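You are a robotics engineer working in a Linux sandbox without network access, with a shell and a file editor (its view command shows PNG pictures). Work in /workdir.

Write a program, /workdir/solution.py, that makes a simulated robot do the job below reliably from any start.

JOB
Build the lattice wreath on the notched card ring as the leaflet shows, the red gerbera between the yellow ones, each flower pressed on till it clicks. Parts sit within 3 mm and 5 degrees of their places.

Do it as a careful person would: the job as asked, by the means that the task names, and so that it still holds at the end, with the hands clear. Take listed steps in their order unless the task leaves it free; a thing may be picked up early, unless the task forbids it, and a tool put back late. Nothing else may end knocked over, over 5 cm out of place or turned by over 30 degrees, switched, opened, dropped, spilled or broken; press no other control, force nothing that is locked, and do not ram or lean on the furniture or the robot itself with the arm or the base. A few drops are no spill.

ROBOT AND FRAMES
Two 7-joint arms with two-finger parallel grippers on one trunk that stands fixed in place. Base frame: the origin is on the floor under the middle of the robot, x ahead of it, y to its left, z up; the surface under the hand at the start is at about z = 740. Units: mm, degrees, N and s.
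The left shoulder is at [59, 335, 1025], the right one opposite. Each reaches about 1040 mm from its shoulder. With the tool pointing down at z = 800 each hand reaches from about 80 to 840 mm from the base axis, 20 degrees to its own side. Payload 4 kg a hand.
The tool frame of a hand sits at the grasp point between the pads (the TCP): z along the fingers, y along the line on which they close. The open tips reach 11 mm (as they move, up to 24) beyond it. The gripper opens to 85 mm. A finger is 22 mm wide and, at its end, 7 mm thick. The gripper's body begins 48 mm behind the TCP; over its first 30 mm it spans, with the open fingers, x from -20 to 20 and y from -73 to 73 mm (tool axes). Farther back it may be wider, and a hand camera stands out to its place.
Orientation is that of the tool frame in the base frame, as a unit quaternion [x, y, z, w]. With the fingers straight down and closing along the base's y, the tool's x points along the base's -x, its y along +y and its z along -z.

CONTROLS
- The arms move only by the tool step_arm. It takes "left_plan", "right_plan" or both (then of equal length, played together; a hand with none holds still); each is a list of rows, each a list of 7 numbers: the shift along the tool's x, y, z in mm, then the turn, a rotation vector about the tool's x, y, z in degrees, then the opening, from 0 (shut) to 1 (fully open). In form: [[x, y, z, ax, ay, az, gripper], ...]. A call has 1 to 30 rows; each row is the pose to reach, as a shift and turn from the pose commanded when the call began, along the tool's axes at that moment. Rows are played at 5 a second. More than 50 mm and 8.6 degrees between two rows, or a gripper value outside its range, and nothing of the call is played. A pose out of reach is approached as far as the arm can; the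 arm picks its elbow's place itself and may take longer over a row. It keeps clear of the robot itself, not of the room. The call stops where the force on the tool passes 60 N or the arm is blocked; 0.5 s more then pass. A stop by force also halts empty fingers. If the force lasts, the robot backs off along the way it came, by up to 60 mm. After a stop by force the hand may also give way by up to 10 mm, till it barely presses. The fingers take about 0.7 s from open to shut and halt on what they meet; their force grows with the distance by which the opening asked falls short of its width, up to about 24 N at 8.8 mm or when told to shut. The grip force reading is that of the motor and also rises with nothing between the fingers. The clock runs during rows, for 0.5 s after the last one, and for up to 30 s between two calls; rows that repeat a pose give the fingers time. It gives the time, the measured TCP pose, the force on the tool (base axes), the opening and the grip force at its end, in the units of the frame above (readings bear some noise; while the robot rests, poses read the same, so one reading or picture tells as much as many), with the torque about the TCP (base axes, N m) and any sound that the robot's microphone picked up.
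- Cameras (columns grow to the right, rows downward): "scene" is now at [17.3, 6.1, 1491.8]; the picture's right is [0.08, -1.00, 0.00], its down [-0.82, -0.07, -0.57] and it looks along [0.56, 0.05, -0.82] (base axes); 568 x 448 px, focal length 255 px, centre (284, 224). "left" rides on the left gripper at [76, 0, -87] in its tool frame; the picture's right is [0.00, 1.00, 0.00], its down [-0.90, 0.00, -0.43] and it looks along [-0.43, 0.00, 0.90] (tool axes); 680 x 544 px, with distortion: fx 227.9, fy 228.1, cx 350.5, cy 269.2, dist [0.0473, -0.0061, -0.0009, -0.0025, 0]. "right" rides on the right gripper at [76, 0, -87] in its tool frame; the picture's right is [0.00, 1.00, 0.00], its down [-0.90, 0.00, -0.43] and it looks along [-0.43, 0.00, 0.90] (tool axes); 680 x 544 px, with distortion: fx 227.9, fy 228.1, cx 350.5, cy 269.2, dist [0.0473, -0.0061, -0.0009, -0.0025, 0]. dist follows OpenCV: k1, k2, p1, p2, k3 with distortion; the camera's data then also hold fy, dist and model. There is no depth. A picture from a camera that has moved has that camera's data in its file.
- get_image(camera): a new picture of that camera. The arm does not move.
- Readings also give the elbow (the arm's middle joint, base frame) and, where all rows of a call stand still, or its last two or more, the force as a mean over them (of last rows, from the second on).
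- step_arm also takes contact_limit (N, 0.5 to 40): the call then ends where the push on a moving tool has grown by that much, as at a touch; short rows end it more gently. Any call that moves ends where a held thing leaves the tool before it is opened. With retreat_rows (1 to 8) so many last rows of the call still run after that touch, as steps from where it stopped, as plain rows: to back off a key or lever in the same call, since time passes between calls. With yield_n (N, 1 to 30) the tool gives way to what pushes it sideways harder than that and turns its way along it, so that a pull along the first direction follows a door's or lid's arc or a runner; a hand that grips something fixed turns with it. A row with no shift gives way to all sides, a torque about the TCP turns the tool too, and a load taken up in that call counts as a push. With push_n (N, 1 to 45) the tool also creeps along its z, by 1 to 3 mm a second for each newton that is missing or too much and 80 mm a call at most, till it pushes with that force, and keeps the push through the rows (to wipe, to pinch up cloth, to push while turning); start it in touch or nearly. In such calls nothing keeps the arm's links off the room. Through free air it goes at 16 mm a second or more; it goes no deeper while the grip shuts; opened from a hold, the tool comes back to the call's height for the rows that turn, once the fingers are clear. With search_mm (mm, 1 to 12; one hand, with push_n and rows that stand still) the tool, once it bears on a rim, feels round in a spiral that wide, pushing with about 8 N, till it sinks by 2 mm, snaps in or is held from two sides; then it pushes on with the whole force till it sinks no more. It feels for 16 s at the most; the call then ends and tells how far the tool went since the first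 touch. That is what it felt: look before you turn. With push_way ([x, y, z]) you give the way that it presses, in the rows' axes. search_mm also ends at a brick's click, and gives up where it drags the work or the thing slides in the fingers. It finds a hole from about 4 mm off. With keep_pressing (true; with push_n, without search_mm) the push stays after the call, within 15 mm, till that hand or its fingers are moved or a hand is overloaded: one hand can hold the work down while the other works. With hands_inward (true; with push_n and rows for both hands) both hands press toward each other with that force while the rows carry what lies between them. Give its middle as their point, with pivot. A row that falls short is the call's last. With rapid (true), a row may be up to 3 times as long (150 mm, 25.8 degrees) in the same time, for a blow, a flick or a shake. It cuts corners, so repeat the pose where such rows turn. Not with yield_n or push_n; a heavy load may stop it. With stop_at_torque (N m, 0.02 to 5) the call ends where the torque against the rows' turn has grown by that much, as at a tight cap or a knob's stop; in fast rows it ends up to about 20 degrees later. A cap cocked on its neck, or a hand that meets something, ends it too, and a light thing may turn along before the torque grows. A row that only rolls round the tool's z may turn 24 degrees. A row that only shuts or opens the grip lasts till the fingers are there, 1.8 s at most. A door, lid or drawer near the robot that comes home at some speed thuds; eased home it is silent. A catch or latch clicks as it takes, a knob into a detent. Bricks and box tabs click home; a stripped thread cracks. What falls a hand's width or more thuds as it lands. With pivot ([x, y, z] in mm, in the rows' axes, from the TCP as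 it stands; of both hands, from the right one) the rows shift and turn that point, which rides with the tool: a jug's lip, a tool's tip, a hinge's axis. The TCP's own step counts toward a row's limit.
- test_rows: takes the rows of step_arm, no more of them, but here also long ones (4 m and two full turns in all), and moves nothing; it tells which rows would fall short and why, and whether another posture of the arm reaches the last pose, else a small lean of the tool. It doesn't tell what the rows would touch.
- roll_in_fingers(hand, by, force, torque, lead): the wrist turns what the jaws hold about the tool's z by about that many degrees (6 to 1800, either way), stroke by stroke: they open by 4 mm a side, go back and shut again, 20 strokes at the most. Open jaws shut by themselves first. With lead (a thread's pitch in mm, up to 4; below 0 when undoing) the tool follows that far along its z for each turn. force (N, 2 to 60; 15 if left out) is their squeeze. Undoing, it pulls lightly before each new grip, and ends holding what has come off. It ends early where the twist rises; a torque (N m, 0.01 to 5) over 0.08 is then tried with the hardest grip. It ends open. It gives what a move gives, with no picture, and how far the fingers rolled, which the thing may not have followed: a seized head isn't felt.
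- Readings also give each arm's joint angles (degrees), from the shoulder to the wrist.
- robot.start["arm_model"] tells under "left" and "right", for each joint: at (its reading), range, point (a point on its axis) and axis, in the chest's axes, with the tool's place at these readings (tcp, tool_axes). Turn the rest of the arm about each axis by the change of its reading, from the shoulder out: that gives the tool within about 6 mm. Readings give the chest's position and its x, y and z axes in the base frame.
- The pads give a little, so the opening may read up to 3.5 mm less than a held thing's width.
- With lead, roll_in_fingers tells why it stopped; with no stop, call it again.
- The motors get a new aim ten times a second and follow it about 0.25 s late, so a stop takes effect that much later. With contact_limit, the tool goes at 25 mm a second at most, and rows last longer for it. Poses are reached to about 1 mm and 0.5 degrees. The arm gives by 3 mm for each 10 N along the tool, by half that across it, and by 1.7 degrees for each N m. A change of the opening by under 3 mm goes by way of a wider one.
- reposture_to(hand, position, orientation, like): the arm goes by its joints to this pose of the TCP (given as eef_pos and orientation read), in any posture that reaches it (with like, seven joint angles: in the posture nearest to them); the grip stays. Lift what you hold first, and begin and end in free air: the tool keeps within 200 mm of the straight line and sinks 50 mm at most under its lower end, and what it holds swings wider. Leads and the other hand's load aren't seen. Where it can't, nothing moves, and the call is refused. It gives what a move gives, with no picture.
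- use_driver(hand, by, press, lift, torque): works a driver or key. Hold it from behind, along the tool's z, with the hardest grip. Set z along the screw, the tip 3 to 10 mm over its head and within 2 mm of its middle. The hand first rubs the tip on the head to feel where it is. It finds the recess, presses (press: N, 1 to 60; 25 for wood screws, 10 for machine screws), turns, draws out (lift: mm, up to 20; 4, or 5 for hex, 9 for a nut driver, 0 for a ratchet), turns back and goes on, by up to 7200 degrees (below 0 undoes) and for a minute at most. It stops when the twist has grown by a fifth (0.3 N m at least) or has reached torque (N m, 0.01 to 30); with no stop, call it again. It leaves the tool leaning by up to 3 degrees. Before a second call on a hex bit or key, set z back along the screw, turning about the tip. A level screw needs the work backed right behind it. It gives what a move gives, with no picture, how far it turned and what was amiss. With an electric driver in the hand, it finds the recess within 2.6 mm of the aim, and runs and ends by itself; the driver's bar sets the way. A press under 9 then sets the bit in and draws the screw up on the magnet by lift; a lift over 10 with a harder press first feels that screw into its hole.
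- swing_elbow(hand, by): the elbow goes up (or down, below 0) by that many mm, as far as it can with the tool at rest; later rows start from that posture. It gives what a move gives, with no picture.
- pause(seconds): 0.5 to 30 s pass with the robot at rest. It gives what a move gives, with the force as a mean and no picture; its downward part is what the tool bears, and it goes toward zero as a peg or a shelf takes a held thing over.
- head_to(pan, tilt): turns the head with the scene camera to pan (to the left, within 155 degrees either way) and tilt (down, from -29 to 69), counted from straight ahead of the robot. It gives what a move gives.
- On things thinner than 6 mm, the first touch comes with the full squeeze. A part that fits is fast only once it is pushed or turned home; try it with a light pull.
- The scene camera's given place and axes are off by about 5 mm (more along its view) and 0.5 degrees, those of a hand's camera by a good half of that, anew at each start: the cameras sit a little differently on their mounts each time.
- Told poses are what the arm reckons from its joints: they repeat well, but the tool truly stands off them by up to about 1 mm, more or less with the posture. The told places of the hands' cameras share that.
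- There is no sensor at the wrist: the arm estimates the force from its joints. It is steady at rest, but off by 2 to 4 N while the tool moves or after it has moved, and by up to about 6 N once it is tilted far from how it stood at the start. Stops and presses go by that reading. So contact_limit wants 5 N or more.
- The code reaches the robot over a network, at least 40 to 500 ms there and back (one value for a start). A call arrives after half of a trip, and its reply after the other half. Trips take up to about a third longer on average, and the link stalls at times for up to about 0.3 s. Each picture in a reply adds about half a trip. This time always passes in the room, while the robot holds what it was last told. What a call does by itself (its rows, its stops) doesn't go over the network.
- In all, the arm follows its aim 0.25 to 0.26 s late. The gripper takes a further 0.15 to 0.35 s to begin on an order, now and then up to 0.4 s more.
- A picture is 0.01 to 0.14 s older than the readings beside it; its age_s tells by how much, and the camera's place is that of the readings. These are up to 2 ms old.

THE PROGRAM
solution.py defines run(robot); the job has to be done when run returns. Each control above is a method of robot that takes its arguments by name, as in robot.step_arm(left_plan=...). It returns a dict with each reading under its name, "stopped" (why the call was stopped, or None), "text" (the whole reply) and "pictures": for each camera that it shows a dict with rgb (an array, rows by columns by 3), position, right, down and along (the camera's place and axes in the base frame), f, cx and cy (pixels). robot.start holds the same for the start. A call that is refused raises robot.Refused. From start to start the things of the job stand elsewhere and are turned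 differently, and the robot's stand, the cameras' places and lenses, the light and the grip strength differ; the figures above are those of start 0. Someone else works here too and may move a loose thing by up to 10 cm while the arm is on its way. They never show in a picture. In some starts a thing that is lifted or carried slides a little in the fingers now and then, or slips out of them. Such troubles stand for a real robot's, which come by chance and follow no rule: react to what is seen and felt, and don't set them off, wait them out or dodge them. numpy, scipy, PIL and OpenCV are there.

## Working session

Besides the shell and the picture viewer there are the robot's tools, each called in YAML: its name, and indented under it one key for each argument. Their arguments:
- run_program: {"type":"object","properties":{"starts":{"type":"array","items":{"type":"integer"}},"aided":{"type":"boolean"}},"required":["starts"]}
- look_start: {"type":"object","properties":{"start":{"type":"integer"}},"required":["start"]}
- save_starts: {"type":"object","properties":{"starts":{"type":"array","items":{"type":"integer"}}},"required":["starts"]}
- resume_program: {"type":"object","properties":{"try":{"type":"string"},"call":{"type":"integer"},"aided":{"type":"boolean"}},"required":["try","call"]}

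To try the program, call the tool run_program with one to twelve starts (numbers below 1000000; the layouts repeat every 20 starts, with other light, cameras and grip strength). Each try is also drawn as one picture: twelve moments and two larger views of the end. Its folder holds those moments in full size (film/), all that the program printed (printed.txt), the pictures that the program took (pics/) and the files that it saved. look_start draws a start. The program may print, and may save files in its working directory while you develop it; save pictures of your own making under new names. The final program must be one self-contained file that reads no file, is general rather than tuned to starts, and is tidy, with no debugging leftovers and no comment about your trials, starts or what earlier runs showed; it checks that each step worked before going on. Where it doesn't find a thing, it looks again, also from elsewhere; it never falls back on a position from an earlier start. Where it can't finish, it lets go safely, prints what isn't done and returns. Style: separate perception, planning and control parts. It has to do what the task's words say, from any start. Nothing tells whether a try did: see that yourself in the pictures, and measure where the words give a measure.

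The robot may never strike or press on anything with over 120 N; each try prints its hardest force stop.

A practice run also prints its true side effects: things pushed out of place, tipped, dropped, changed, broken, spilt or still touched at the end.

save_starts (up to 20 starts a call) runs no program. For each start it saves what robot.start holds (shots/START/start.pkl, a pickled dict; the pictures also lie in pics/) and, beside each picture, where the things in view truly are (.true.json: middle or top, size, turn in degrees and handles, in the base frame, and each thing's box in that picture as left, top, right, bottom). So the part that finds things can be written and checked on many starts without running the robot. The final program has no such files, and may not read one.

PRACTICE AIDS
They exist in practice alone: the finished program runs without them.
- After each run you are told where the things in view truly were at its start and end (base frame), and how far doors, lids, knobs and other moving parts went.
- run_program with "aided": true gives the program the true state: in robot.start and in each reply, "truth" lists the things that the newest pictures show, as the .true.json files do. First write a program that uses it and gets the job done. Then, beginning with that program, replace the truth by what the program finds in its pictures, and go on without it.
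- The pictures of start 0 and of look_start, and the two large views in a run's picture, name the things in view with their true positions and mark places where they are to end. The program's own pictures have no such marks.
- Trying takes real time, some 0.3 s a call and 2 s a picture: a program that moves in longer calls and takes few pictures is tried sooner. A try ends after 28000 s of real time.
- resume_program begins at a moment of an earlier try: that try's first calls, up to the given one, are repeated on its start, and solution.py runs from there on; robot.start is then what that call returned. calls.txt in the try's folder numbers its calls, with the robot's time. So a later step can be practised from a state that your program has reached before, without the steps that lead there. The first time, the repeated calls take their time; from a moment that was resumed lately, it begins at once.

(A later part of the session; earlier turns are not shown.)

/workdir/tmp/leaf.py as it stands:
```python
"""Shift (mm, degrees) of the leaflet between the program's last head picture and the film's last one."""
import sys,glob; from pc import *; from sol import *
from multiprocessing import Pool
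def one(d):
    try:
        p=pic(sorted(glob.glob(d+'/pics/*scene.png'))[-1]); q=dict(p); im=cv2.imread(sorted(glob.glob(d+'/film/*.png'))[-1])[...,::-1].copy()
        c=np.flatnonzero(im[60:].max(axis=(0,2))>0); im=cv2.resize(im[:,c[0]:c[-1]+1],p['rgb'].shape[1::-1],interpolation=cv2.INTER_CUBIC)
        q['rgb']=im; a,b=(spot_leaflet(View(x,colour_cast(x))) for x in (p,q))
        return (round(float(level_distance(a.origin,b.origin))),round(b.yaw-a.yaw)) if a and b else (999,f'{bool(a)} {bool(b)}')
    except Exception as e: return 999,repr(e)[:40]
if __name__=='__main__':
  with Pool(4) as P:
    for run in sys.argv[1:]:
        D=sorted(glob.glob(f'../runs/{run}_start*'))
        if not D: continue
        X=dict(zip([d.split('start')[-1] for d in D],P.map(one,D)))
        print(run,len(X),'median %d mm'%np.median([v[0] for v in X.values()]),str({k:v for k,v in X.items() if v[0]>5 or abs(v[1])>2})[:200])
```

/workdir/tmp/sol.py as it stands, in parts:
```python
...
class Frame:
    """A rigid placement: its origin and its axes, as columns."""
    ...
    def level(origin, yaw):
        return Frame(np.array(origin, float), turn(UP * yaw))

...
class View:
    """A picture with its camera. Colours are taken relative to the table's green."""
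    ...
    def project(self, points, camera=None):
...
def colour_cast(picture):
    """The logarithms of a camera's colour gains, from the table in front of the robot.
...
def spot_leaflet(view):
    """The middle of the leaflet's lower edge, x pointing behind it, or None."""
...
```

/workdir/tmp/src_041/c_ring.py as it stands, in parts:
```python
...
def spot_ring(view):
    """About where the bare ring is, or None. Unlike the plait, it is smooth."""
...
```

run_program:
  starts: [2051,131,2061,122,105,86,110,136,117,118,2058,119]
  aided: true

```text
start 2051: the program ran to its end; ended at 640 s after 400 calls; force stops 0; side effects: none; picture: runs/044_start2051/film.png
truly, at the start (base frame, mm): notched card ring middle [397.0, 0.0, 766.0], turned -90.0 degrees; long lattice stick middle [394.0, -185.0, 757.0], turned 6.0 degrees; long lattice stick middle [397.0, -212.0, 757.0], turned 6.0 degrees; long lattice stick middle [400.0, -239.0, 757.0], turned 6.0 degrees; short lattice stick middle [411.0, -346.0, 757.0], turned 6.0 degrees; short lattice stick middle [608.0, -167.0, 748.0], turned -102.0 degrees; long lattice stick middle [402.0, -266.0, 757.0], turned 6.0 degrees; long lattice stick middle [405.0, -292.0, 757.0], turned 6.0 degrees; long lattice stick middle [408.0, -319.0, 757.0], turned 6.0 degrees; short lattice stick middle [382.0, -531.0, 743.0], turned 7.0 degrees; short lattice stick middle [419.0, -427.0, 757.0], turned 6.0 degrees; bronze plait middle [393.0, 334.0, 747.0], turned -91.0 degrees; fern sprig middle [609.0, 107.0, 744.0], turned -91.0 degrees; fern sprig middle [629.0, -101.0, 744.0], turned -85.0 degrees; fern sprig middle [677.0, -322.0, 744.0], turned 24.0 degrees; fern sprig middle [645.0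, -415.0, 744.0], turned -14.0 degrees
truly, at the end (base frame, mm): notched card ring middle [403.0, -9.0, 766.0], turned -88.0 degrees; long lattice stick middle [403.0, -10.0, 748.0], turned 92.0 degrees; long lattice stick middle [441.0, -8.0, 748.0], turned 92.0 degrees; long lattice stick middle [365.0, -10.0, 748.0], turned 92.0 degrees; short lattice stick middle [479.0, -7.0, 748.0], turned 92.0 degrees; short lattice stick middle [328.0, -11.0, 748.0], turned -88.0 degrees; long lattice stick middle [402.0, -9.0, 755.0], turned 2.0 degrees; long lattice stick middle [404.0, -47.0, 755.0], turned 2.0 degrees; long lattice stick middle [401.0, 29.0, 755.0], turned 2.0 degrees; short lattice stick middle [400.0, 67.0, 755.0], turned 2.0 degrees; short lattice stick middle [406.0, -85.0, 755.0], turned 2.0 degrees; bronze plait middle [403.0, -9.0, 767.0], turned -88.0 degrees; fern sprig middle [274.0, 0.0, 778.0], turned -104.0 degrees; fern sprig middle [385.0, 119.0, 778.0], turned 18.0 degrees; fern sprig middle [528.0, 23.0, 778.0], turned 94.0 degrees; fern sprig middle [381.0, -137.0, 778.0], turned -179.0 degrees

start 131: the program ran to its end; ended at 741 s after 408 calls; force stops 0; side effects: none; picture: runs/044_start131/film.png
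truly, at the start (base frame, mm): notched card ring middle [397.0, 0.0, 766.0], turned -90.0 degrees; long lattice stick middle [394.0, -185.0, 757.0], turned 6.0 degrees; long lattice stick middle [397.0, -212.0, 757.0], turned 6.0 degrees; long lattice stick middle [400.0, -239.0, 757.0], turned 6.0 degrees; short lattice stick middle [411.0, -346.0, 757.0], turned 6.0 degrees; short lattice stick middle [608.0, -167.0, 748.0], turned -102.0 degrees; long lattice stick middle [402.0, -266.0, 757.0], turned 6.0 degrees; long lattice stick middle [405.0, -292.0, 757.0], turned 6.0 degrees; long lattice stick middle [408.0, -319.0, 757.0], turned 6.0 degrees; short lattice stick middle [382.0, -531.0, 743.0], turned 7.0 degrees; short lattice stick middle [419.0, -427.0, 757.0], turned 6.0 degrees; bronze plait middle [393.0, 334.0, 747.0], turned -91.0 degrees; fern sprig middle [609.0, 107.0, 744.0], turned -91.0 degrees; fern sprig middle [629.0, -101.0, 744.0], turned -85.0 degrees; fern sprig middle [677.0, -322.0, 744.0], turned 24.0 degrees; fern sprig middle [645.0, -415.0, 744.0], turned -14.0 degrees
truly, at the end (base frame, mm): notched card ring middle [391.0, 8.0, 766.0], turned -89.0 degrees; long lattice stick middle [390.0, 8.0, 748.0], turned 91.0 degrees; long lattice stick middle [428.0, 8.0, 748.0], turned 91.0 degrees; long lattice stick middle [352.0, 7.0, 748.0], turned 91.0 degrees; short lattice stick middle [466.0, 9.0, 748.0], turned 91.0 degrees; short lattice stick middle [315.0, 7.0, 748.0], turned -89.0 degrees; long lattice stick middle [391.0, 8.0, 755.0], turned 1.0 degrees; long lattice stick middle [390.0, -30.0, 755.0], turned 1.0 degrees; long lattice stick middle [389.0, 46.0, 755.0], turned 1.0 degrees; short lattice stick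 middle [389.0, 83.0, 755.0], turned 1.0 degrees; short lattice stick middle [391.0, -68.0, 755.0], turned 1.0 degrees; bronze plait middle [391.0, 8.0, 767.0], turned -89.0 degrees; fern sprig middle [261.0, 20.0, 778.0], turned -106.0 degrees; fern sprig middle [375.0, 136.0, 778.0], turned 16.0 degrees; fern sprig middle [516.0, 36.0, 778.0], turned 93.0 degrees; fern sprig middle [365.0, -119.0, 778.0], turned 179.0 degrees

start 2061: the program ran to its end; ended at 799 s after 464 calls; force stops 0; side effects: none; picture: runs/044_start2061/film.png
truly, at the start (base frame, mm): notched card ring middle [447.0, -18.0, 766.0], turned -90.0 degrees; long lattice stick middle [429.0, -227.0, 757.0], turned -5.0 degrees; long lattice stick middle [426.0, -254.0, 757.0], turned -5.0 degrees; long lattice stick middle [424.0, -281.0, 757.0], turned -5.0 degrees; short lattice stick middle [414.0, -388.0, 757.0], turned -5.0 degrees; short lattice stick middle [411.0, -415.0, 757.0], turned -5.0 degrees; long lattice stick middle [421.0, -308.0, 757.0], turned -5.0 degrees; long lattice stick middle [419.0, -335.0, 757.0], turned -5.0 degrees; long lattice stick middle [416.0, -362.0, 757.0], turned -5.0 degrees; short lattice stick middle [702.0, -292.0, 743.0], turned -155.0 degrees; short lattice stick middle [624.0, -502.0, 743.0], turned 178.0 degrees; bronze plait middle [428.0, 344.0, 747.0], turned -88.0 degrees; fern sprig middle [651.0, 113.0, 744.0], turned -106.0 degrees; fern sprig middle [651.0, -38.0, 744.0], turned -71.0 degrees; fern sprig middle [720.0, -314.0, 744.0], turned 26.0 degrees; fern sprig middle [630.0, -435.0, 744.0], turned -14.0 degrees
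truly, at the end (base frame, mm): notched card ring middle [442.0, -15.0, 766.0], turned -89.0 degrees; long lattice stick middle [442.0, -15.0, 748.0], turned 91.0 degrees; long lattice stick middle [480.0, -14.0, 748.0], turned 91.0 degrees; long lattice stick middle [405.0, -17.0, 748.0], turned 91.0 degrees; short lattice stick middle [367.0, -17.0, 748.0], turned 91.0 degrees; short lattice stick middle [444.0, -91.0, 755.0], turned 1.0 degrees; long lattice stick middle [441.0, -15.0, 755.0], turned 1.0 degrees; long lattice stick middle [443.0, -53.0, 755.0], turned 1.0 degrees; long lattice stick middle [442.0, 23.0, 755.0], turned 1.0 degrees; short lattice stick middle [519.0, -14.0, 748.0], turned -89.0 degrees; short lattice stick middle [441.0, 61.0, 755.0], turned -179.0 degrees; bronze plait middle [442.0, -15.0, 767.0], turned -89.0 degrees; fern sprig middle [312.0, -5.0, 778.0], turned -105.0 degrees; fern sprig middle [417.0, -142.0, 778.0], turned 180.0 degrees; fern sprig middle [568.0, 15.0, 778.0], turned 93.0 degrees; fern sprig middle [426.0, 115.0, 778.0], turned 18.0 degrees

start 122: the program ran to its end; ended at 691 s after 413 calls; force stops 0; side effects: none; picture: runs/044_start122/film.png
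truly, at the start (base frame, mm): notched card ring middle [497.0, 100.0, 766.0], turned -90.0 degrees; long lattice stick middle [479.0, -86.0, 757.0], turned 0.0 degrees; long lattice stick middle [479.0, -113.0, 757.0], turned 0.0 degrees; long lattice stick middle [479.0, -140.0, 757.0], turned 0.0 degrees; short lattice stick middle [478.0, -248.0, 757.0], turned 0.0 degrees; short lattice stick middle [478.0, -275.0, 757.0], turned 0.0 degrees; long lattice stick middle [479.0, -167.0, 757.0], turned 0.0 degrees; long lattice stick middle [478.0, -194.0, 757.0], turned 0.0 degrees; long lattice stick middle [478.0, -221.0, 757.0], turned 0.0 degrees; short lattice stick middle [442.0, -412.0, 743.0], turned -7.0 degrees; short lattice stick middle [815.0, -236.0, 747.0], turned -163.0 degrees; bronze plait middle [483.0, 439.0, 747.0], turned -89.0 degrees; fern sprig middle [688.0, 219.0, 744.0], turned 100.0 degrees; fern sprig middle [718.0, 27.0, 744.0], turned 110.0 degrees; fern sprig middle [701.0, -113.0, 744.0], turned -160.0 degrees; fern sprig middle [753.0, -256.0, 744.0], turned 175.0 degrees
truly, at the end (base frame, mm): notched card ring middle [497.0, 97.0, 766.0], turned -88.0 degrees; long lattice stick middle [498.0, 96.0, 748.0], turned -88.0 degrees; long lattice stick middle [535.0, 97.0, 748.0], turned -88.0 degrees; long lattice stick middle [460.0, 96.0, 748.0], turned 92.0 degrees; short lattice stick middle [573.0, 98.0, 748.0], turned -88.0 degrees; short lattice stick middle [422.0, 95.0, 748.0], turned 92.0 degrees; long lattice stick middle [497.0, 97.0, 755.0], turned 2.0 degrees; long lattice stick middle [498.0, 59.0, 755.0], turned 2.0 degrees; long lattice stick middle [496.0, 134.0, 755.0], turned -178.0 degrees; short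 lattice stick middle [500.0, 21.0, 755.0], turned 2.0 degrees; short lattice stick middle [496.0, 173.0, 755.0], turned -178.0 degrees; bronze plait middle [498.0, 97.0, 767.0], turned -89.0 degrees; fern sprig middle [623.0, 128.0, 778.0], turned 94.0 degrees; fern sprig middle [481.0, 225.0, 778.0], turned 17.0 degrees; fern sprig middle [368.0, 106.0, 778.0], turned -105.0 degrees; fern sprig middle [473.0, -31.0, 778.0], turned 180.0 degrees

start 105: the program ran to its end; ended at 711 s after 424 calls; force stops 0; side effects: none; picture: runs/044_start105/film.png
truly, at the start (base frame, mm): notched card ring middle [434.0, 19.0, 766.0], turned -92.0 degrees; long lattice stick middle [441.0, -176.0, 757.0], turned -8.0 degrees; long lattice stick middle [437.0, -202.0, 757.0], turned -8.0 degrees; long lattice stick middle [433.0, -229.0, 757.0], turned -8.0 degrees; short lattice stick middle [419.0, -336.0, 757.0], turned -8.0 degrees; short lattice stick middle [415.0, -363.0, 757.0], turned -8.0 degrees; long lattice stick middle [430.0, -256.0, 757.0], turned -8.0 degrees; long lattice stick middle [426.0, -283.0, 757.0], turned -8.0 degrees; long lattice stick middle [423.0, -309.0, 757.0], turned -8.0 degrees; short lattice stick middle [649.0, -355.0, 747.0], turned 99.0 degrees; short lattice stick middle [384.0, -485.0, 746.0], turned 38.0 degrees; bronze plait middle [460.0, 378.0, 747.0], turned -91.0 degrees; fern sprig middle [653.0, 189.0, 744.0], turned -95.0 degrees; fern sprig middle [630.0, 8.0, 744.0], turned -84.0 degrees; fern sprig middle [735.0, -264.0, 744.0], turned -77.0 degrees; fern sprig middle [636.0, -343.0, 744.0], turned 177.0 degrees
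truly, at the end (base frame, mm): notched card ring middle [433.0, 19.0, 766.0], turned -91.0 degrees; long lattice stick middle [433.0, 18.0, 748.0], turned 89.0 degrees; long lattice stick middle [471.0, 18.0, 748.0], turned 89.0 degrees; long lattice stick middle [395.0, 19.0, 748.0], turned 89.0 degrees; short lattice stick middle [509.0, 17.0, 748.0], turned 89.0 degrees; short lattice stick middle [357.0, 19.0, 748.0], turned 89.0 degrees; long lattice stick middle [433.0, 19.0, 755.0], turned -1.0 degrees; long lattice stick middle [433.0, -19.0, 755.0], turned -1.0 degrees; long lattice stick middle [433.0, 56.0, 755.0], turned -1.0 degrees; short lattice stick middle [433.0, -57.0, 755.0], turned 179.0 degrees; short lattice stick middle [433.0, 95.0, 755.0], turned 179.0 degrees; bronze plait middle [432.0, 19.0, 767.0], turned -91.0 degrees; fern sprig middle [404.0, -108.0, 778.0], turned 177.0 degrees; fern sprig middle [559.0, 45.0, 778.0], turned 92.0 degrees; fern sprig middle [421.0, 147.0, 778.0], turned 15.0 degrees; fern sprig middle [304.0, 34.0, 778.0], turned -107.0 degrees

start 86: the program ran to its end; ended at 691 s after 428 calls; force stops 0; side effects: none; picture: runs/044_start86/film.png
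truly, at the start (base frame, mm): notched card ring middle [397.0, 0.0, 766.0], turned -90.0 degrees; long lattice stick middle [388.0, -193.0, 757.0], turned 0.0 degrees; long lattice stick middle [388.0, -220.0, 757.0], turned 0.0 degrees; long lattice stick middle [388.0, -247.0, 757.0], turned 0.0 degrees; short lattice stick middle [405.0, -538.0, 743.0], turned 11.0 degrees; short lattice stick middle [388.0, -382.0, 757.0], turned 0.0 degrees; long lattice stick middle [388.0, -274.0, 757.0], turned 0.0 degrees; long lattice stick middle [388.0, -301.0, 757.0], turned 0.0 degrees; long lattice stick middle [388.0, -328.0, 757.0], turned 0.0 degrees; short lattice stick middle [388.0, -409.0, 757.0], turned 0.0 degrees; short lattice stick middle [619.0, -387.0, 743.0], turned 83.0 degrees; bronze plait middle [401.0, 337.0, 747.0], turned -90.0 degrees; fern sprig middle [611.0, 197.0, 744.0], turned 98.0 degrees; fern sprig middle [697.0, -319.0, 744.0], turned 45.0 degrees; fern sprig middle [572.0, -209.0, 744.0], turned -40.0 degrees; fern sprig middle [599.0, -338.0, 744.0], turned -101.0 degrees
truly, at the end (base frame, mm): notched card ring middle [393.0, 1.0, 766.0], turned -89.0 degrees; long lattice stick middle [393.0, 1.0, 748.0], turned 91.0 degrees; long lattice stick middle [431.0, 2.0, 748.0], turned 91.0 degrees; long lattice stick middle [355.0, 1.0, 748.0], turned 91.0 degrees; short lattice stick middle [392.0, 77.0, 755.0], turned -179.0 degrees; short lattice stick middle [317.0, 1.0, 748.0], turned 91.0 degrees; long lattice stick middle [392.0, 2.0, 755.0], turned -179.0 degrees; long lattice stick middle [393.0, -37.0, 755.0], turned 1.0 degrees; long lattice stick middle [392.0, 39.0, 755.0], turned 1.0 degrees; short lattice stick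 middle [394.0, -75.0, 755.0], turned 1.0 degrees; short lattice stick middle [469.0, 2.0, 748.0], turned 91.0 degrees; bronze plait middle [392.0, 2.0, 767.0], turned -89.0 degrees; fern sprig middle [518.0, 31.0, 778.0], turned 93.0 degrees; fern sprig middle [263.0, 14.0, 778.0], turned -106.0 degrees; fern sprig middle [378.0, 130.0, 778.0], turned 16.0 degrees; fern sprig middle [367.0, -126.0, 778.0], turned 179.0 degrees

start 110: the program ran to its end; ended at 743 s after 398 calls; force stops 0; side effects: none; picture: runs/044_start110/film.png
truly, at the start (base frame, mm): notched card ring middle [442.0, 8.0, 766.0], turned -90.0 degrees; long lattice stick middle [420.0, -176.0, 757.0], turned 2.0 degrees; long lattice stick middle [421.0, -203.0, 757.0], turned 2.0 degrees; long lattice stick middle [422.0, -230.0, 757.0], turned 2.0 degrees; short lattice stick middle [426.0, -338.0, 757.0], turned 2.0 degrees; short lattice stick middle [426.0, -365.0, 757.0], turned 2.0 degrees; long lattice stick middle [423.0, -257.0, 757.0], turned 2.0 degrees; long lattice stick middle [424.0, -284.0, 757.0], turned 2.0 degrees; long lattice stick middle [425.0, -311.0, 757.0], turned 2.0 degrees; short lattice stick middle [427.0, -392.0, 757.0], turned 2.0 degrees; short lattice stick middle [695.0, -334.0, 746.0], turned -109.0 degrees; bronze plait middle [443.0, 389.0, 747.0], turned -86.0 degrees; fern sprig middle [678.0, 151.0, 744.0], turned -112.0 degrees; fern sprig middle [642.0, 16.0, 744.0], turned -104.0 degrees; fern sprig middle [697.0, -193.0, 744.0], turned 170.0 degrees; fern sprig middle [659.0, -419.0, 744.0], turned -173.0 degrees
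truly, at the end (base frame, mm): notched card ring middle [439.0, -1.0, 766.0], turned -90.0 degrees; long lattice stick middle [438.0, -1.0, 748.0], turned 90.0 degrees; long lattice stick middle [476.0, -1.0, 748.0], turned 90.0 degrees; long lattice stick middle [400.0, -1.0, 748.0], turned 90.0 degrees; short lattice stick middle [515.0, -1.0, 748.0], turned 91.0 degrees; short lattice stick middle [363.0, -2.0, 748.0], turned 90.0 degrees; long lattice stick middle [439.0, -1.0, 755.0], turned 0.0 degrees; long lattice stick middle [439.0, -39.0, 755.0], turned 0.0 degrees; long lattice stick middle [438.0, 37.0, 755.0], turned 0.0 degrees; short lattice stick middle [440.0, -77.0, 755.0], turned 0.0 degrees; short lattice stick middle [438.0, 75.0, 755.0], turned 0.0 degrees; bronze plait middle [438.0, -2.0, 767.0], turned -90.0 degrees; fern sprig middle [424.0, 128.0, 778.0], turned 17.0 degrees; fern sprig middle [412.0, -129.0, 778.0], turned -180.0 degrees; fern sprig middle [564.0, 27.0, 778.0], turned 93.0 degrees; fern sprig middle [310.0, 11.0, 778.0], turned -106.0 degrees

start 136: the program ran to its end; ended at 708 s after 423 calls; force stops 0; side effects: none; picture: runs/044_start136/film.png
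truly, at the start (base frame, mm): notched card ring middle [447.0, 50.0, 766.0], turned -90.0 degrees; long lattice stick middle [421.0, -134.0, 757.0], turned -2.0 degrees; long lattice stick middle [420.0, -161.0, 757.0], turned -2.0 degrees; long lattice stick middle [419.0, -188.0, 757.0], turned -2.0 degrees; short lattice stick middle [416.0, -296.0, 757.0], turned -2.0 degrees; short lattice stick middle [657.0, -299.0, 743.0], turned 90.0 degrees; long lattice stick middle [419.0, -215.0, 757.0], turned -2.0 degrees; long lattice stick middle [418.0, -242.0, 757.0], turned -2.0 degrees; long lattice stick middle [417.0, -269.0, 757.0], turned -2.0 degrees; short lattice stick middle [487.0, -485.0, 743.0], turned 8.0 degrees; short lattice stick middle [414.0, -377.0, 757.0], turned -2.0 degrees; bronze plait middle [447.0, 375.0, 747.0], turned -90.0 degrees; fern sprig middle [658.0, 173.0, 744.0], turned -118.0 degrees; fern sprig middle [666.0, 6.0, 744.0], turned -49.0 degrees; fern sprig middle [596.0, -187.0, 744.0], turned -83.0 degrees; fern sprig middle [728.0, -228.0, 744.0], turned -166.0 degrees
truly, at the end (base frame, mm): notched card ring middle [453.0, 51.0, 766.0], turned -89.0 degrees; long lattice stick middle [453.0, 51.0, 748.0], turned 91.0 degrees; long lattice stick middle [491.0, 52.0, 748.0], turned 91.0 degrees; long lattice stick middle [415.0, 50.0, 748.0], turned 91.0 degrees; short lattice stick middle [377.0, 50.0, 748.0], turned 91.0 degrees; short lattice stick middle [529.0, 53.0, 748.0], turned 91.0 degrees; long lattice stick middle [454.0, 51.0, 755.0], turned 1.0 degrees; long lattice stick middle [455.0, 13.0, 755.0], turned 1.0 degrees; long lattice stick middle [453.0, 89.0, 755.0], turned 1.0 degrees; short lattice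 stick middle [456.0, -25.0, 755.0], turned 1.0 degrees; short lattice stick middle [452.0, 127.0, 755.0], turned 1.0 degrees; bronze plait middle [454.0, 51.0, 767.0], turned -89.0 degrees; fern sprig middle [429.0, -75.0, 778.0], turned 179.0 degrees; fern sprig middle [579.0, 81.0, 778.0], turned 93.0 degrees; fern sprig middle [438.0, 180.0, 778.0], turned 17.0 degrees; fern sprig middle [324.0, 62.0, 778.0], turned -105.0 degrees

start 117: the program ran to its end; ended at 673 s after 392 calls; force stops 0; side effects: none; picture: runs/044_start117/film.png
truly, at the start (base frame, mm): notched card ring middle [497.0, 50.0, 766.0], turned -90.0 degrees; long lattice stick middle [488.0, -144.0, 757.0], turned 0.0 degrees; long lattice stick middle [488.0, -170.0, 757.0], turned 0.0 degrees; long lattice stick middle [488.0, -197.0, 757.0], turned 0.0 degrees; short lattice stick middle [569.0, -492.0, 743.0], turned -17.0 degrees; short lattice stick middle [488.0, -332.0, 757.0], turned 0.0 degrees; long lattice stick middle [488.0, -224.0, 757.0], turned 0.0 degrees; long lattice stick middle [488.0, -251.0, 757.0], turned 0.0 degrees; long lattice stick middle [488.0, -278.0, 757.0], turned 0.0 degrees; short lattice stick middle [737.0, -357.0, 746.0], turned -76.0 degrees; short lattice stick middle [488.0, -386.0, 757.0], turned 0.0 degrees; bronze plait middle [497.0, 375.0, 747.0], turned -90.0 degrees; fern sprig middle [730.0, 143.0, 744.0], turned -104.0 degrees; fern sprig middle [731.0, -99.0, 744.0], turned -44.0 degrees; fern sprig middle [732.0, -261.0, 744.0], turned -90.0 degrees; fern sprig middle [651.0, -274.0, 744.0], turned -83.0 degrees
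truly, at the end (base frame, mm): notched card ring middle [491.0, 49.0, 766.0], turned -88.0 degrees; long lattice stick middle [491.0, 49.0, 748.0], turned 92.0 degrees; long lattice stick middle [530.0, 50.0, 748.0], turned -88.0 degrees; long lattice stick middle [453.0, 48.0, 748.0], turned 92.0 degrees; short lattice stick middle [489.0, 125.0, 755.0], turned 2.0 degrees; short lattice stick middle [567.0, 51.0, 748.0], turned -88.0 degrees; long lattice stick middle [491.0, 49.0, 755.0], turned 2.0 degrees; long lattice stick middle [492.0, 11.0, 755.0], turned 2.0 degrees; long lattice stick middle [490.0, 87.0, 755.0], turned 2.0 degrees; short lattice stick middle [493.0, -27.0, 755.0], turned -178.0 degrees; short lattice stick middle [415.0, 47.0, 748.0], turned 92.0 degrees; bronze plait middle [491.0, 50.0, 767.0], turned -88.0 degrees; fern sprig middle [361.0, 59.0, 778.0], turned -105.0 degrees; fern sprig middle [474.0, 178.0, 778.0], turned 18.0 degrees; fern sprig middle [467.0, -78.0, 778.0], turned 180.0 degrees; fern sprig middle [616.0, 80.0, 778.0], turned 94.0 degrees

start 118: the program ran to its end; ended at 732 s after 405 calls; force stops 0; side effects: none; picture: runs/044_start118/film.png
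truly, at the start (base frame, mm): notched card ring middle [497.0, 0.0, 766.0], turned -90.0 degrees; long lattice stick middle [474.0, -184.0, 757.0], turned -3.0 degrees; long lattice stick middle [473.0, -211.0, 757.0], turned -3.0 degrees; long lattice stick middle [471.0, -238.0, 757.0], turned -3.0 degrees; short lattice stick middle [466.0, -346.0, 757.0], turned -3.0 degrees; short lattice stick middle [772.0, -336.0, 747.0], turned 26.0 degrees; long lattice stick middle [470.0, -265.0, 757.0], turned -3.0 degrees; long lattice stick middle [469.0, -292.0, 757.0], turned -3.0 degrees; long lattice stick middle [467.0, -319.0, 757.0], turned -3.0 degrees; short lattice stick middle [487.0, -520.0, 743.0], turned 174.0 degrees; short lattice stick middle [462.0, -427.0, 757.0], turned -3.0 degrees; bronze plait middle [480.0, 351.0, 747.0], turned -92.0 degrees; fern sprig middle [705.0, 169.0, 744.0], turned -82.0 degrees; fern sprig middle [717.0, -20.0, 744.0], turned -66.0 degrees; fern sprig middle [716.0, -192.0, 744.0], turned -177.0 degrees; fern sprig middle [774.0, -326.0, 744.0], turned 80.0 degrees
truly, at the end (base frame, mm): notched card ring middle [490.0, 2.0, 766.0], turned -88.0 degrees; long lattice stick middle [490.0, 3.0, 748.0], turned 92.0 degrees; long lattice stick middle [528.0, 4.0, 748.0], turned 92.0 degrees; long lattice stick middle [452.0, 1.0, 748.0], turned 92.0 degrees; short lattice stick middle [567.0, 5.0, 748.0], turned 92.0 degrees; short lattice stick middle [487.0, 78.0, 755.0], turned -178.0 degrees; long lattice stick middle [490.0, 2.0, 755.0], turned 2.0 degrees; long lattice stick middle [491.0, -36.0, 755.0], turned 2.0 degrees; long lattice stick middle [488.0, 41.0, 755.0], turned 2.0 degrees; short lattice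 stick middle [492.0, -73.0, 755.0], turned -178.0 degrees; short lattice stick middle [415.0, 0.0, 748.0], turned 92.0 degrees; bronze plait middle [490.0, 3.0, 767.0], turned -88.0 degrees; fern sprig middle [361.0, 10.0, 778.0], turned -104.0 degrees; fern sprig middle [468.0, -125.0, 778.0], turned -180.0 degrees; fern sprig middle [472.0, 131.0, 778.0], turned 19.0 degrees; fern sprig middle [615.0, 34.0, 778.0], turned 95.0 degrees

start 2058: the program ran to its end; ended at 643 s after 394 calls; force stops 0; side effects: none; picture: runs/044_start2058/film.png
truly, at the start (base frame, mm): notched card ring middle [497.0, 0.0, 766.0], turned -90.0 degrees; long lattice stick middle [474.0, -184.0, 757.0], turned -3.0 degrees; long lattice stick middle [473.0, -211.0, 757.0], turned -3.0 degrees; long lattice stick middle [471.0, -238.0, 757.0], turned -3.0 degrees; short lattice stick middle [466.0, -346.0, 757.0], turned -3.0 degrees; short lattice stick middle [772.0, -336.0, 747.0], turned 26.0 degrees; long lattice stick middle [470.0, -265.0, 757.0], turned -3.0 degrees; long lattice stick middle [469.0, -292.0, 757.0], turned -3.0 degrees; long lattice stick middle [467.0, -319.0, 757.0], turned -3.0 degrees; short lattice stick middle [488.0, -520.0, 743.0], turned 174.0 degrees; short lattice stick middle [462.0, -427.0, 757.0], turned -3.0 degrees; bronze plait middle [479.0, 351.0, 747.0], turned -92.0 degrees; fern sprig middle [705.0, 169.0, 744.0], turned -82.0 degrees; fern sprig middle [717.0, -20.0, 744.0], turned -66.0 degrees; fern sprig middle [716.0, -191.0, 744.0], turned -177.0 degrees; fern sprig middle [775.0, -326.0, 744.0], turned 80.0 degrees
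truly, at the end (base frame, mm): notched card ring middle [500.0, 6.0, 766.0], turned -89.0 degrees; long lattice stick middle [500.0, 5.0, 748.0], turned 90.0 degrees; long lattice stick middle [538.0, 6.0, 748.0], turned 90.0 degrees; long lattice stick middle [462.0, 6.0, 748.0], turned 90.0 degrees; short lattice stick middle [576.0, 6.0, 748.0], turned 90.0 degrees; short lattice stick middle [499.0, 82.0, 755.0], turned -180.0 degrees; long lattice stick middle [499.0, 6.0, 755.0], turned 0.0 degrees; long lattice stick middle [500.0, -32.0, 755.0], turned 0.0 degrees; long lattice stick middle [499.0, 44.0, 755.0], turned 0.0 degrees; short lattice stick middle [501.0, -70.0, 755.0], turned -180.0 degrees; short lattice stick middle [424.0, 5.0, 748.0], turned 91.0 degrees; bronze plait middle [500.0, 7.0, 767.0], turned -89.0 degrees; fern sprig middle [370.0, 18.0, 778.0], turned -106.0 degrees; fern sprig middle [627.0, 34.0, 778.0], turned 92.0 degrees; fern sprig middle [474.0, -121.0, 778.0], turned 179.0 degrees; fern sprig middle [485.0, 135.0, 778.0], turned 17.0 degrees

start 119: the program ran to its end; ended at 854 s after 534 calls; force stops 0; side effects: none; picture: runs/044_start119/film.png
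truly, at the start (base frame, mm): notched card ring middle [447.0, -50.0, 766.0], turned -90.0 degrees; long lattice stick middle [424.0, -233.0, 757.0], turned -4.0 degrees; long lattice stick middle [422.0, -260.0, 757.0], turned -4.0 degrees; long lattice stick middle [420.0, -287.0, 757.0], turned -4.0 degrees; short lattice stick middle [393.0, -598.0, 743.0], turned 11.0 degrees; short lattice stick middle [708.0, -404.0, 747.0], turned -49.0 degrees; long lattice stick middle [418.0, -314.0, 757.0], turned -4.0 degrees; long lattice stick middle [417.0, -341.0, 757.0], turned -4.0 degrees; long lattice stick middle [415.0, -368.0, 757.0], turned -4.0 degrees; short lattice stick middle [409.0, -449.0, 757.0], turned -4.0 degrees; short lattice stick middle [407.0, -476.0, 757.0], turned -4.0 degrees; bronze plait middle [434.0, 281.0, 747.0], turned -88.0 degrees; fern sprig middle [649.0, 283.0, 744.0], turned 57.0 degrees; fern sprig middle [674.0, -127.0, 744.0], turned -128.0 degrees; fern sprig middle [589.0, -268.0, 744.0], turned -69.0 degrees; fern sprig middle [727.0, -373.0, 744.0], turned 33.0 degrees
truly, at the end (base frame, mm): notched card ring middle [441.0, -49.0, 766.0], turned -90.0 degrees; long lattice stick middle [441.0, -48.0, 748.0], turned 90.0 degrees; long lattice stick middle [479.0, -49.0, 748.0], turned 90.0 degrees; long lattice stick middle [404.0, -48.0, 748.0], turned 90.0 degrees; short lattice stick middle [441.0, -125.0, 755.0], turned 0.0 degrees; short lattice stick middle [518.0, -48.0, 748.0], turned -90.0 degrees; long lattice stick middle [441.0, -49.0, 755.0], turned 0.0 degrees; long lattice stick middle [440.0, -87.0, 755.0], turned 0.0 degrees; long lattice stick middle [440.0, -10.0, 755.0], turned 0.0 degrees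; short lattice stick middle [440.0, 27.0, 755.0], turned 0.0 degrees; short lattice stick middle [365.0, -49.0, 748.0], turned 90.0 degrees; bronze plait middle [441.0, -48.0, 767.0], turned -90.0 degrees; fern sprig middle [427.0, 80.0, 778.0], turned 16.0 degrees; fern sprig middle [311.0, -36.0, 778.0], turned -106.0 degrees; fern sprig middle [567.0, -21.0, 778.0], turned 93.0 degrees; fern sprig middle [414.0, -175.0, 778.0], turned 178.0 degrees
```

```bash
cd /workdir; for d in runs/044_start*; do echo "== $d detours $(grep -c DETOUR $d/printed.txt) min $(grep -h 'DETOUR\|CLOSE' $d/printed.txt | awk '{print $7}' | sort -n | head -1)"; done; cd tmp; python3 chk.py 044; python3 leaf.py 044
```

```text
== runs/044_start105 detours 5 min 6
== runs/044_start110 detours 3 min 5
== runs/044_start117 detours 4 min 20
== runs/044_start118 detours 4 min 25
== runs/044_start119 detours 1 min 16
== runs/044_start122 detours 2 min 30
== runs/044_start131 detours 2 min 34
== runs/044_start136 detours 6 min -14
== runs/044_start2051 detours 2 min 43
== runs/044_start2058 detours 4 min 33
== runs/044_start2061 detours 5 min 11
== runs/044_start86 detours 4 min 26
86 built stick 1.5/0 plait 1.4/0 fern 2.0/1 snaps 5 nudges 0 | a short stick: something is in the way of 
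105 built stick 1.4/0 plait 1.0/0 fern 1.9/1 snaps 5 nudges 0 | a yellow flower: it isn't where it was see
110 built stick 1.1/1 plait 1.4/0 fern 2.3/2 snaps 5 nudges 1 | 
117 built stick 1.2/0 plait 1.0/0 fern 1.6/1 snaps 5 nudges 0 | 
118 built stick 1.3/0 plait 1.0/0 fern 1.4/1 snaps 5 nudges 0 | a short stick: the fingers closed to 0 mm,
119 built stick 1.5/0 plait 1.0/0 fern 1.4/1 snaps 5 nudges 0 | the plait: it doesn't go onto the pegs; a fern: it slipped out of the fingers; a fern: it slipped out of the fingers; a fern: something is in the way of the fin
122 built stick 1.7/0 plait 1.0/1 fern 2.1/1 snaps 5 nudges 0 | a short stick: the fingers closed to 0 mm,
131 built stick 1.7/0 plait 0.0/0 fern 2.2/1 snaps 5 nudges 1 | 
136 built stick 1.7/0 plait 1.0/0 fern 1.9/0 snaps 5 nudges 0 | a fern: it slipped out of the fingers; a fern: something is in the way of the fin
2051 built stick 1.3/0 plait 0.0/0 fern 1.2/1 snaps 5 nudges 0 | 
2058 built stick 1.4/1 plait 1.0/0 fern 1.6/1 snaps 5 nudges 0 | 
2061 built stick 1.7/0 plait 0.0/0 fern 1.3/1 snaps 5 nudges 0 | a fern: it slipped out of the fingers; a fern: the fingers closed to 0 mm, not 16; a fern: it slipped out of the fingers; a fern: something is in the way of the fin
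044 12 median 2 mm {'131': (18, -4), '2051': (6, -2)}
```

```bash
cd /workdir/tmp; grep -h 'DETOUR\|CLOSE' ../runs/044_start{131,136}/printed.txt | cut -c1-170; cat > leaft.py <<'E'
import glob,sys; from pc import *; from sol import *
I=[]
for d in sys.argv[1:]:
    d='../runs/'+d; p=pic(sorted(glob.glob(d+'/pics/*scene.png'))[-1]); o=[]; V=[]
    for f in [None]+sorted(glob.glob(d+'/film/*.png'))[1:]:
        q=dict(p)
        if f:
            im=cv2.imread(f)[...,::-1].copy(); c=np.flatnonzero(im[60:].max(axis=(0,2))>0); q['rgb']=cv2.resize(im[:,c[0]:c[-1]+1],p['rgb'].shape[1::-1],interpolation=cv2.INTER_CUBIC)
        v=View(q,colour_cast(q)); l=spot_leaflet(v); o.append(f"{f and f.split('_')[-1][:-4]}:{l and (l.origin[:2].round().astype(int).tolist(),round(l.yaw))}"); V.append(q['rgb'])
        if not f: x,y=v.project(l.origin[None])[0].astype(int)
    print(d,' '.join(o)); I.append(np.hstack([cv2.resize(r[y-110:y+40,x-110:x+110,::-1],None,fx=2,fy=2,interpolation=cv2.INTER_CUBIC) for r in (V[0],V[-1],cv2.absdiff(V[0],V[-1]))]))
cv2.imwrite('o.png',np.vstack(I))
E
python3 leaft.py 044_start131 044_start2051; grep -n -B14 -A12 "Trouble with the plait" ../runs/044_start119/printed.txt | cut -c1-230
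```

```text
  #265 DETOUR right room -12 -> 34 held [[635, -340, 791], [635, -340, 848], [543, -380, 848], [522, -14, 848], [522, -14, 837]]
  #265 DETOUR right room -12 -> 34 held [[635, -340, 791], [635, -340, 848], [543, -380, 848], [522, -14, 848], [522, -14, 837]]
  #282 DETOUR right room 15 -> 15  [[721, -138, 837], [673, -153, 837], [739, -225, 837]]
  #290 CLOSE right room -1 -> -1  [[736, -206, 837], [772, -216, 839], [772, -216, 801]]
  #292 DETOUR right room -14 -> -14  [[772, -216, 776], [772, -216, 848], [727, -237, 848], [773, -253, 990]]
  #296 DETOUR right room 16 -> 16  [[719, -140, 837], [671, -155, 837], [737, -227, 837]]
  #298 CLOSE right room 0 -> 0  [[737, -227, 837], [772, -217, 836], [772, -217, 798]]
  #299 CLOSE right room 0 -> 0  [[772, -217, 798], [772, -217, 766]]
  #302 CLOSE right room 0 -> 0 held [[772, -217, 766], [772, -217, 791]]
  #303 DETOUR right room 0 -> 0 held [[772, -217, 791], [772, -217, 848], [682, -259, 848], [333, 108, 848], [333, 108, 836]]
  #303 DETOUR right room 0 -> 0 held [[772, -217, 791], [772, -217, 848], [682, -259, 848], [333, 108, 848], [333, 108, 836]]
  #323 DETOUR left room 24 -> 40 held [[636, 42, 791], [636, 42, 848], [586, 41, 848], [579, 33, 848], [579, 33, 837]]
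../runs/044_start131 None:([694, -56], 0) 31s:([691, -54], 0) 58s:([692, -55], 0) 103s:([691, -54], 0) 130s:([691, -54], 0) 185s:([694, -54], 0) 231s:([697, -31], -4) 319s:([694, -54], 0) 396s:([694, -54], 0) 546s:([693, -57], 0) 641s:([697, -37], -4) 741s:([697, -38], -4)
../runs/044_start2051 None:([694, -45], -2) 16s:([695, -39], -4) 57s:([695, -38], -4) 87s:([595, -239], -10) 111s:([273, -142], 4) 156s:([695, -38], -4) 198s:([278, -144], 4) 279s:([695, -38], -4) 349s:([695, -39], -4) 432s:([695, -39], -4) 593s:None 640s:([696, -39], -4)
67-  #204 lower short in hand [-18.22   0.    18.9 ] w 6.8 off aim [-0.01  0.02 -0.16] yaw 0.0 tilt 0.1 tw 222 q7 -27.5 true-est [ 0.87 -0.26 -2.24] yaw 0.0 tilt 0
68-  #205 release short in hand [-18.22   0.    18.9 ] w 6.8 off aim [ 0.45 -0.18  0.71] yaw 0.0 tilt 0.1 tw 222 q7 -27.1 true-est [ 1.33 -0.06 -1.4 ] yaw 0.0 tilt 0
69-#209 t=327.0 done a short stick; ring [442.82 -48.24] -0.01 true-est [ 1.18 -0.76  0.  ] yaw -90.0 tilt 0
70-  #216 plait [432.46 281.08 740.  ] yaw 2.6 tilt 0.0 true-est [ 1.54 -0.08  0.  ] yaw -88.0 tilt 0 off seat 335.9
71-  #216 grasp cost 41 hold 0 tips [520.14 377.07 742.  ] lean [ 0. -0.  0.] yaw 138 
72-  #220 picked plait in hand [ -0.07 130.34  25.58] w 34.4 off aim [ 0.19  0.26 -0.02] yaw 2.6 tilt 0.1 tw 132 q7 38.2 true-est [ 1.62 -0.32  0.64] yaw -88.0 tilt 0
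73-  #225 align n 3 off [10.68 11.25 10.87  4.9   5.08] tilt 1.91 miss 1.80
74-  #228 align n 3 off [1.91 1.86 1.74 1.61 1.5 ] tilt 2.14 miss 0.74
75-  #231 align n 3 off [0.39 0.43 0.45 0.31 0.33] tilt 2.18 miss 0.40
76-  #234 align n 3 off [1.48 1.49 1.47 1.33 1.31] tilt 2.39 miss 0.30
77-  #237 align n 3 off [1.14 1.4  1.52 0.22 0.67] tilt 2.48 miss 0.26
78-  #240 align n 3 off [1.89 2.08 2.1  0.85 1.04] tilt 2.18 miss 0.15
79-  #241 lower plait in hand [ -0.24 121.14  19.51] w 33.2 off aim [ 0.38  0.15 -0.14] yaw 0.1 tilt 0.6 tw 167 q7 4.1 true-est [ -2.13 -10.07  -3.6 ] yaw -86.0 tilt 3
80-  #242 step_arm stopped in row 6 (left hand): the force on the tool changed by as much as was asked; the commanded pose now lies on the row's line, as far along as the tool got None [([533.3, 30.2, 815.3], 34.0)]
81:Trouble with the plait: it doesn't go onto the pegs
82-  #242 PUT DOWN plait at [520.14 377.07 765.18] lean [ 0. -0.  0.]
83-  #243 lower plait in hand [ -0.24 121.14  19.51] w 33.5 off aim [0. 0. 0.] yaw 5.0 tilt 10.9 tw 133 q7 38.6 true-est [-1.36 -9.71  2.77] yaw -81.0 tilt 10
84-  #244 release plait in hand [ -0.24 121.14  19.51] w 33.2 off aim [ 0.16 -0.77  0.6 ] yaw 4.4 tilt 10.9 tw 132 q7 38.6 true-est [  0.43 -11.51  -1.91] yaw -81.0 tilt 2
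85-  #253 plait [436.02 277.1  740.  ] yaw 9.5 tilt 0.0 true-est [ 1.98 -0.1   0.  ] yaw -81.0 tilt 0 off seat 347.8
86-  #253 grasp cost 41 hold 0 tips [536.27 359.88 742.  ] lean [ 0. -0.  0.] yaw 130 
87-  #257 picked plait in hand [ -0.58 130.24  25.48] w 34.4 off aim [ 0.47 -0.22 -0.02] yaw 9.4 tilt 0.1 tw 127 q7 43.1 true-est [0.68 0.1  0.54] yaw -81.0 tilt 0
88-  #262 align n 3 off [0.48 0.9  1.36 1.65 1.89] tilt 0.31 miss 0.03
89-  #265 align n 3 off [0.64 0.66 0.67 0.53 0.55] tilt 0.36 miss 0.15
90-  #265 lower plait in hand [  0.34 130.24  25.36] w 34.4 off aim [ 0.36 -0.46 -0.21] yaw 0.4 tilt 0.3 tw 153 q7 18.8 true-est [0.83 0.83 0.17] yaw -90.0 tilt 0
91-  #266 release plait in hand [  0.34 130.24  25.36] w 34.4 off aim [ 0.2  -0.23  0.26] yaw 0.4 tilt 0.3 tw 153 q7 18.2 true-est [ 0.23  0.53 -0.03] yaw -90.0 tilt 0
92-  #273 plait [441.35 -48.38 759.23] yaw 0.2 tilt 0.4 true-est [ 1.61 -0.64  0.77] yaw -90.0 tilt 0 off seat 2.1
93-#273 t=409.1 done the plait; ring [442.2  -48.59] 0.34 true-est [ 1.8  -0.41  0.  ] yaw -90.0 tilt 0
```

View /workdir/tmp/o.png

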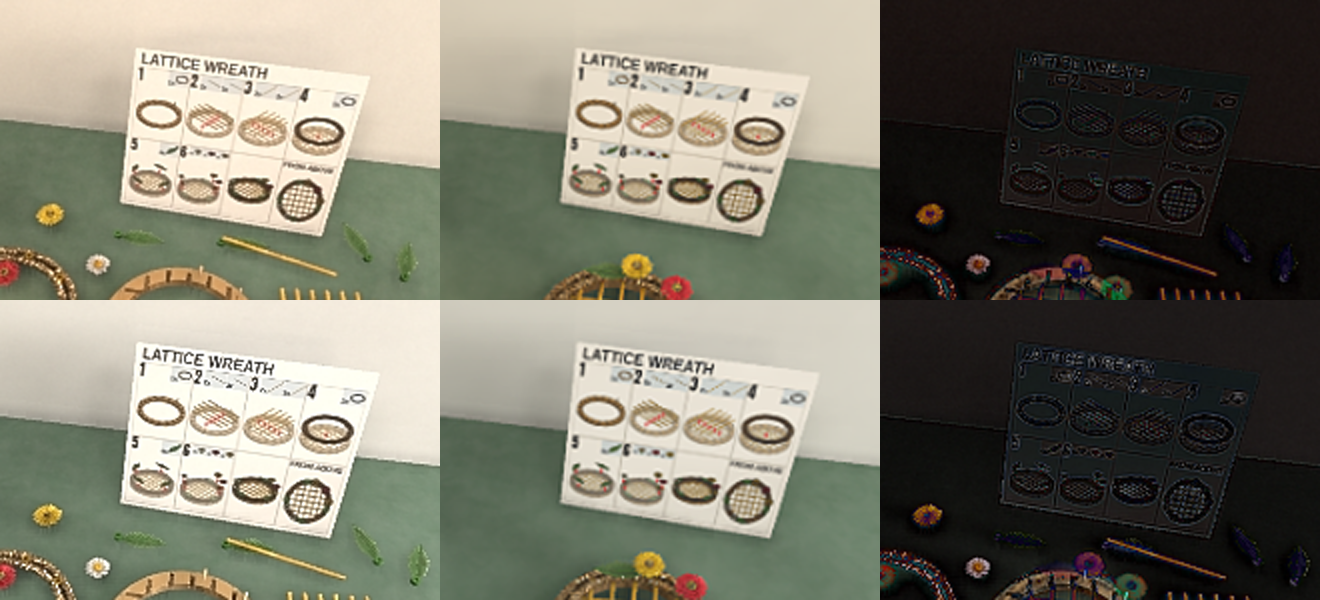

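```bash
cd /workdir/tmp; sed -n '/^def descend/,/^class Grid/p' ../src/b_view.py; sed -n '/def bright/,+3p;/def bare/,+4p;/def smooth/,+2p' ../src/b_view.py; sed -n '/^def spot_ring/,/^def spot_leaflet/p' ../src/c_ring.py; cat > t102.py <<'E'
import glob,pickle; from pc import *; from sol import *
from multiprocessing import Pool
def one(d):
    F=sorted(glob.glob(d+'/pics/*scene.png'))
    if len(F)<2: return
    p=pic(F[1]); v=View(p,colour_cast(p)); l=spot_leaflet(v); r=spot_ring(v)
    return F[1],int(d.split('start')[-1])%20,l and (l.origin,l.yaw),r and r.origin
if __name__=='__main__':
    D=[d for r in '027 028 029 032 033 034 036 041 042 043 044'.split() for d in sorted(glob.glob(f'../runs/{r}_start*'))]
    with Pool(2) as P: R=[r for r in P.map(one,D) if r]
    pickle.dump(R,open('leafdb2.pkl','wb')); E=[]
    for k in range(20):
        C=np.array([Frame.level(*r[2])([[0,210,0],[0,-210,0]]) for r in R if r[1]==k and r[2]]); E+=list(np.abs(C-np.median(C,0))[...,:2].max(1))
    print(len(R),len(E),np.percentile(E,[50,90,97,100],axis=0).round(1))
E
python3 t102.py
```

```text
def descend(cost, starts, stride, precision):
    """Minimises a rough cost from each of these starts; the best result has x and fun."""
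    corners = stride * np.vstack([np.zeros(len(starts[0])), np.eye(len(starts[0]))])
    results = [minimize(cost, start, method="Nelder-Mead",
                        options=dict(initial_simplex=start + corners, xatol=precision, fatol=0.01))
               for start in starts]
    return min(results, key=lambda result: result.fun)


class Grid:
    def smooth(self):
        return blur(self.rgb, 0.6)

    def bright(self):
        return self.smooth[..., 0] * 0.7 + self.smooth[..., 1] * 0.3

    @cached_property
    def bare(self):
        """Near one on the bare table."""
        return ramp(np.hypot(1.3 * self.warm, self.rich), 0.17, 0.11) * self.clear


def spot_ring(view):
    """About where the bare ring is, or None. Unlike the plait, it is smooth."""
    circles = heading(np.arange(0, 360.0)) * np.arange(123, 138.0, 2)[:, None, None]
    for middle in find_hoops(view):
        bright, seen = view.sample(at_height(middle, RING_HEIGHT - 4) + circles,
                                   view.bright, view.clear)
        grain = np.abs(np.log((bright + 8) / (np.roll(bright, 2, axis=1) + 8)))
        if np.percentile(grain[seen > 0.5], 40) < 0.028:
            return Frame.level(middle, 0)
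    return None


def spot_leaflet(view):
117 117 [[ 7.   3.3]
 [14.7 11.6]
 [16.7 15.5]
 [26.3 20.9]]
```

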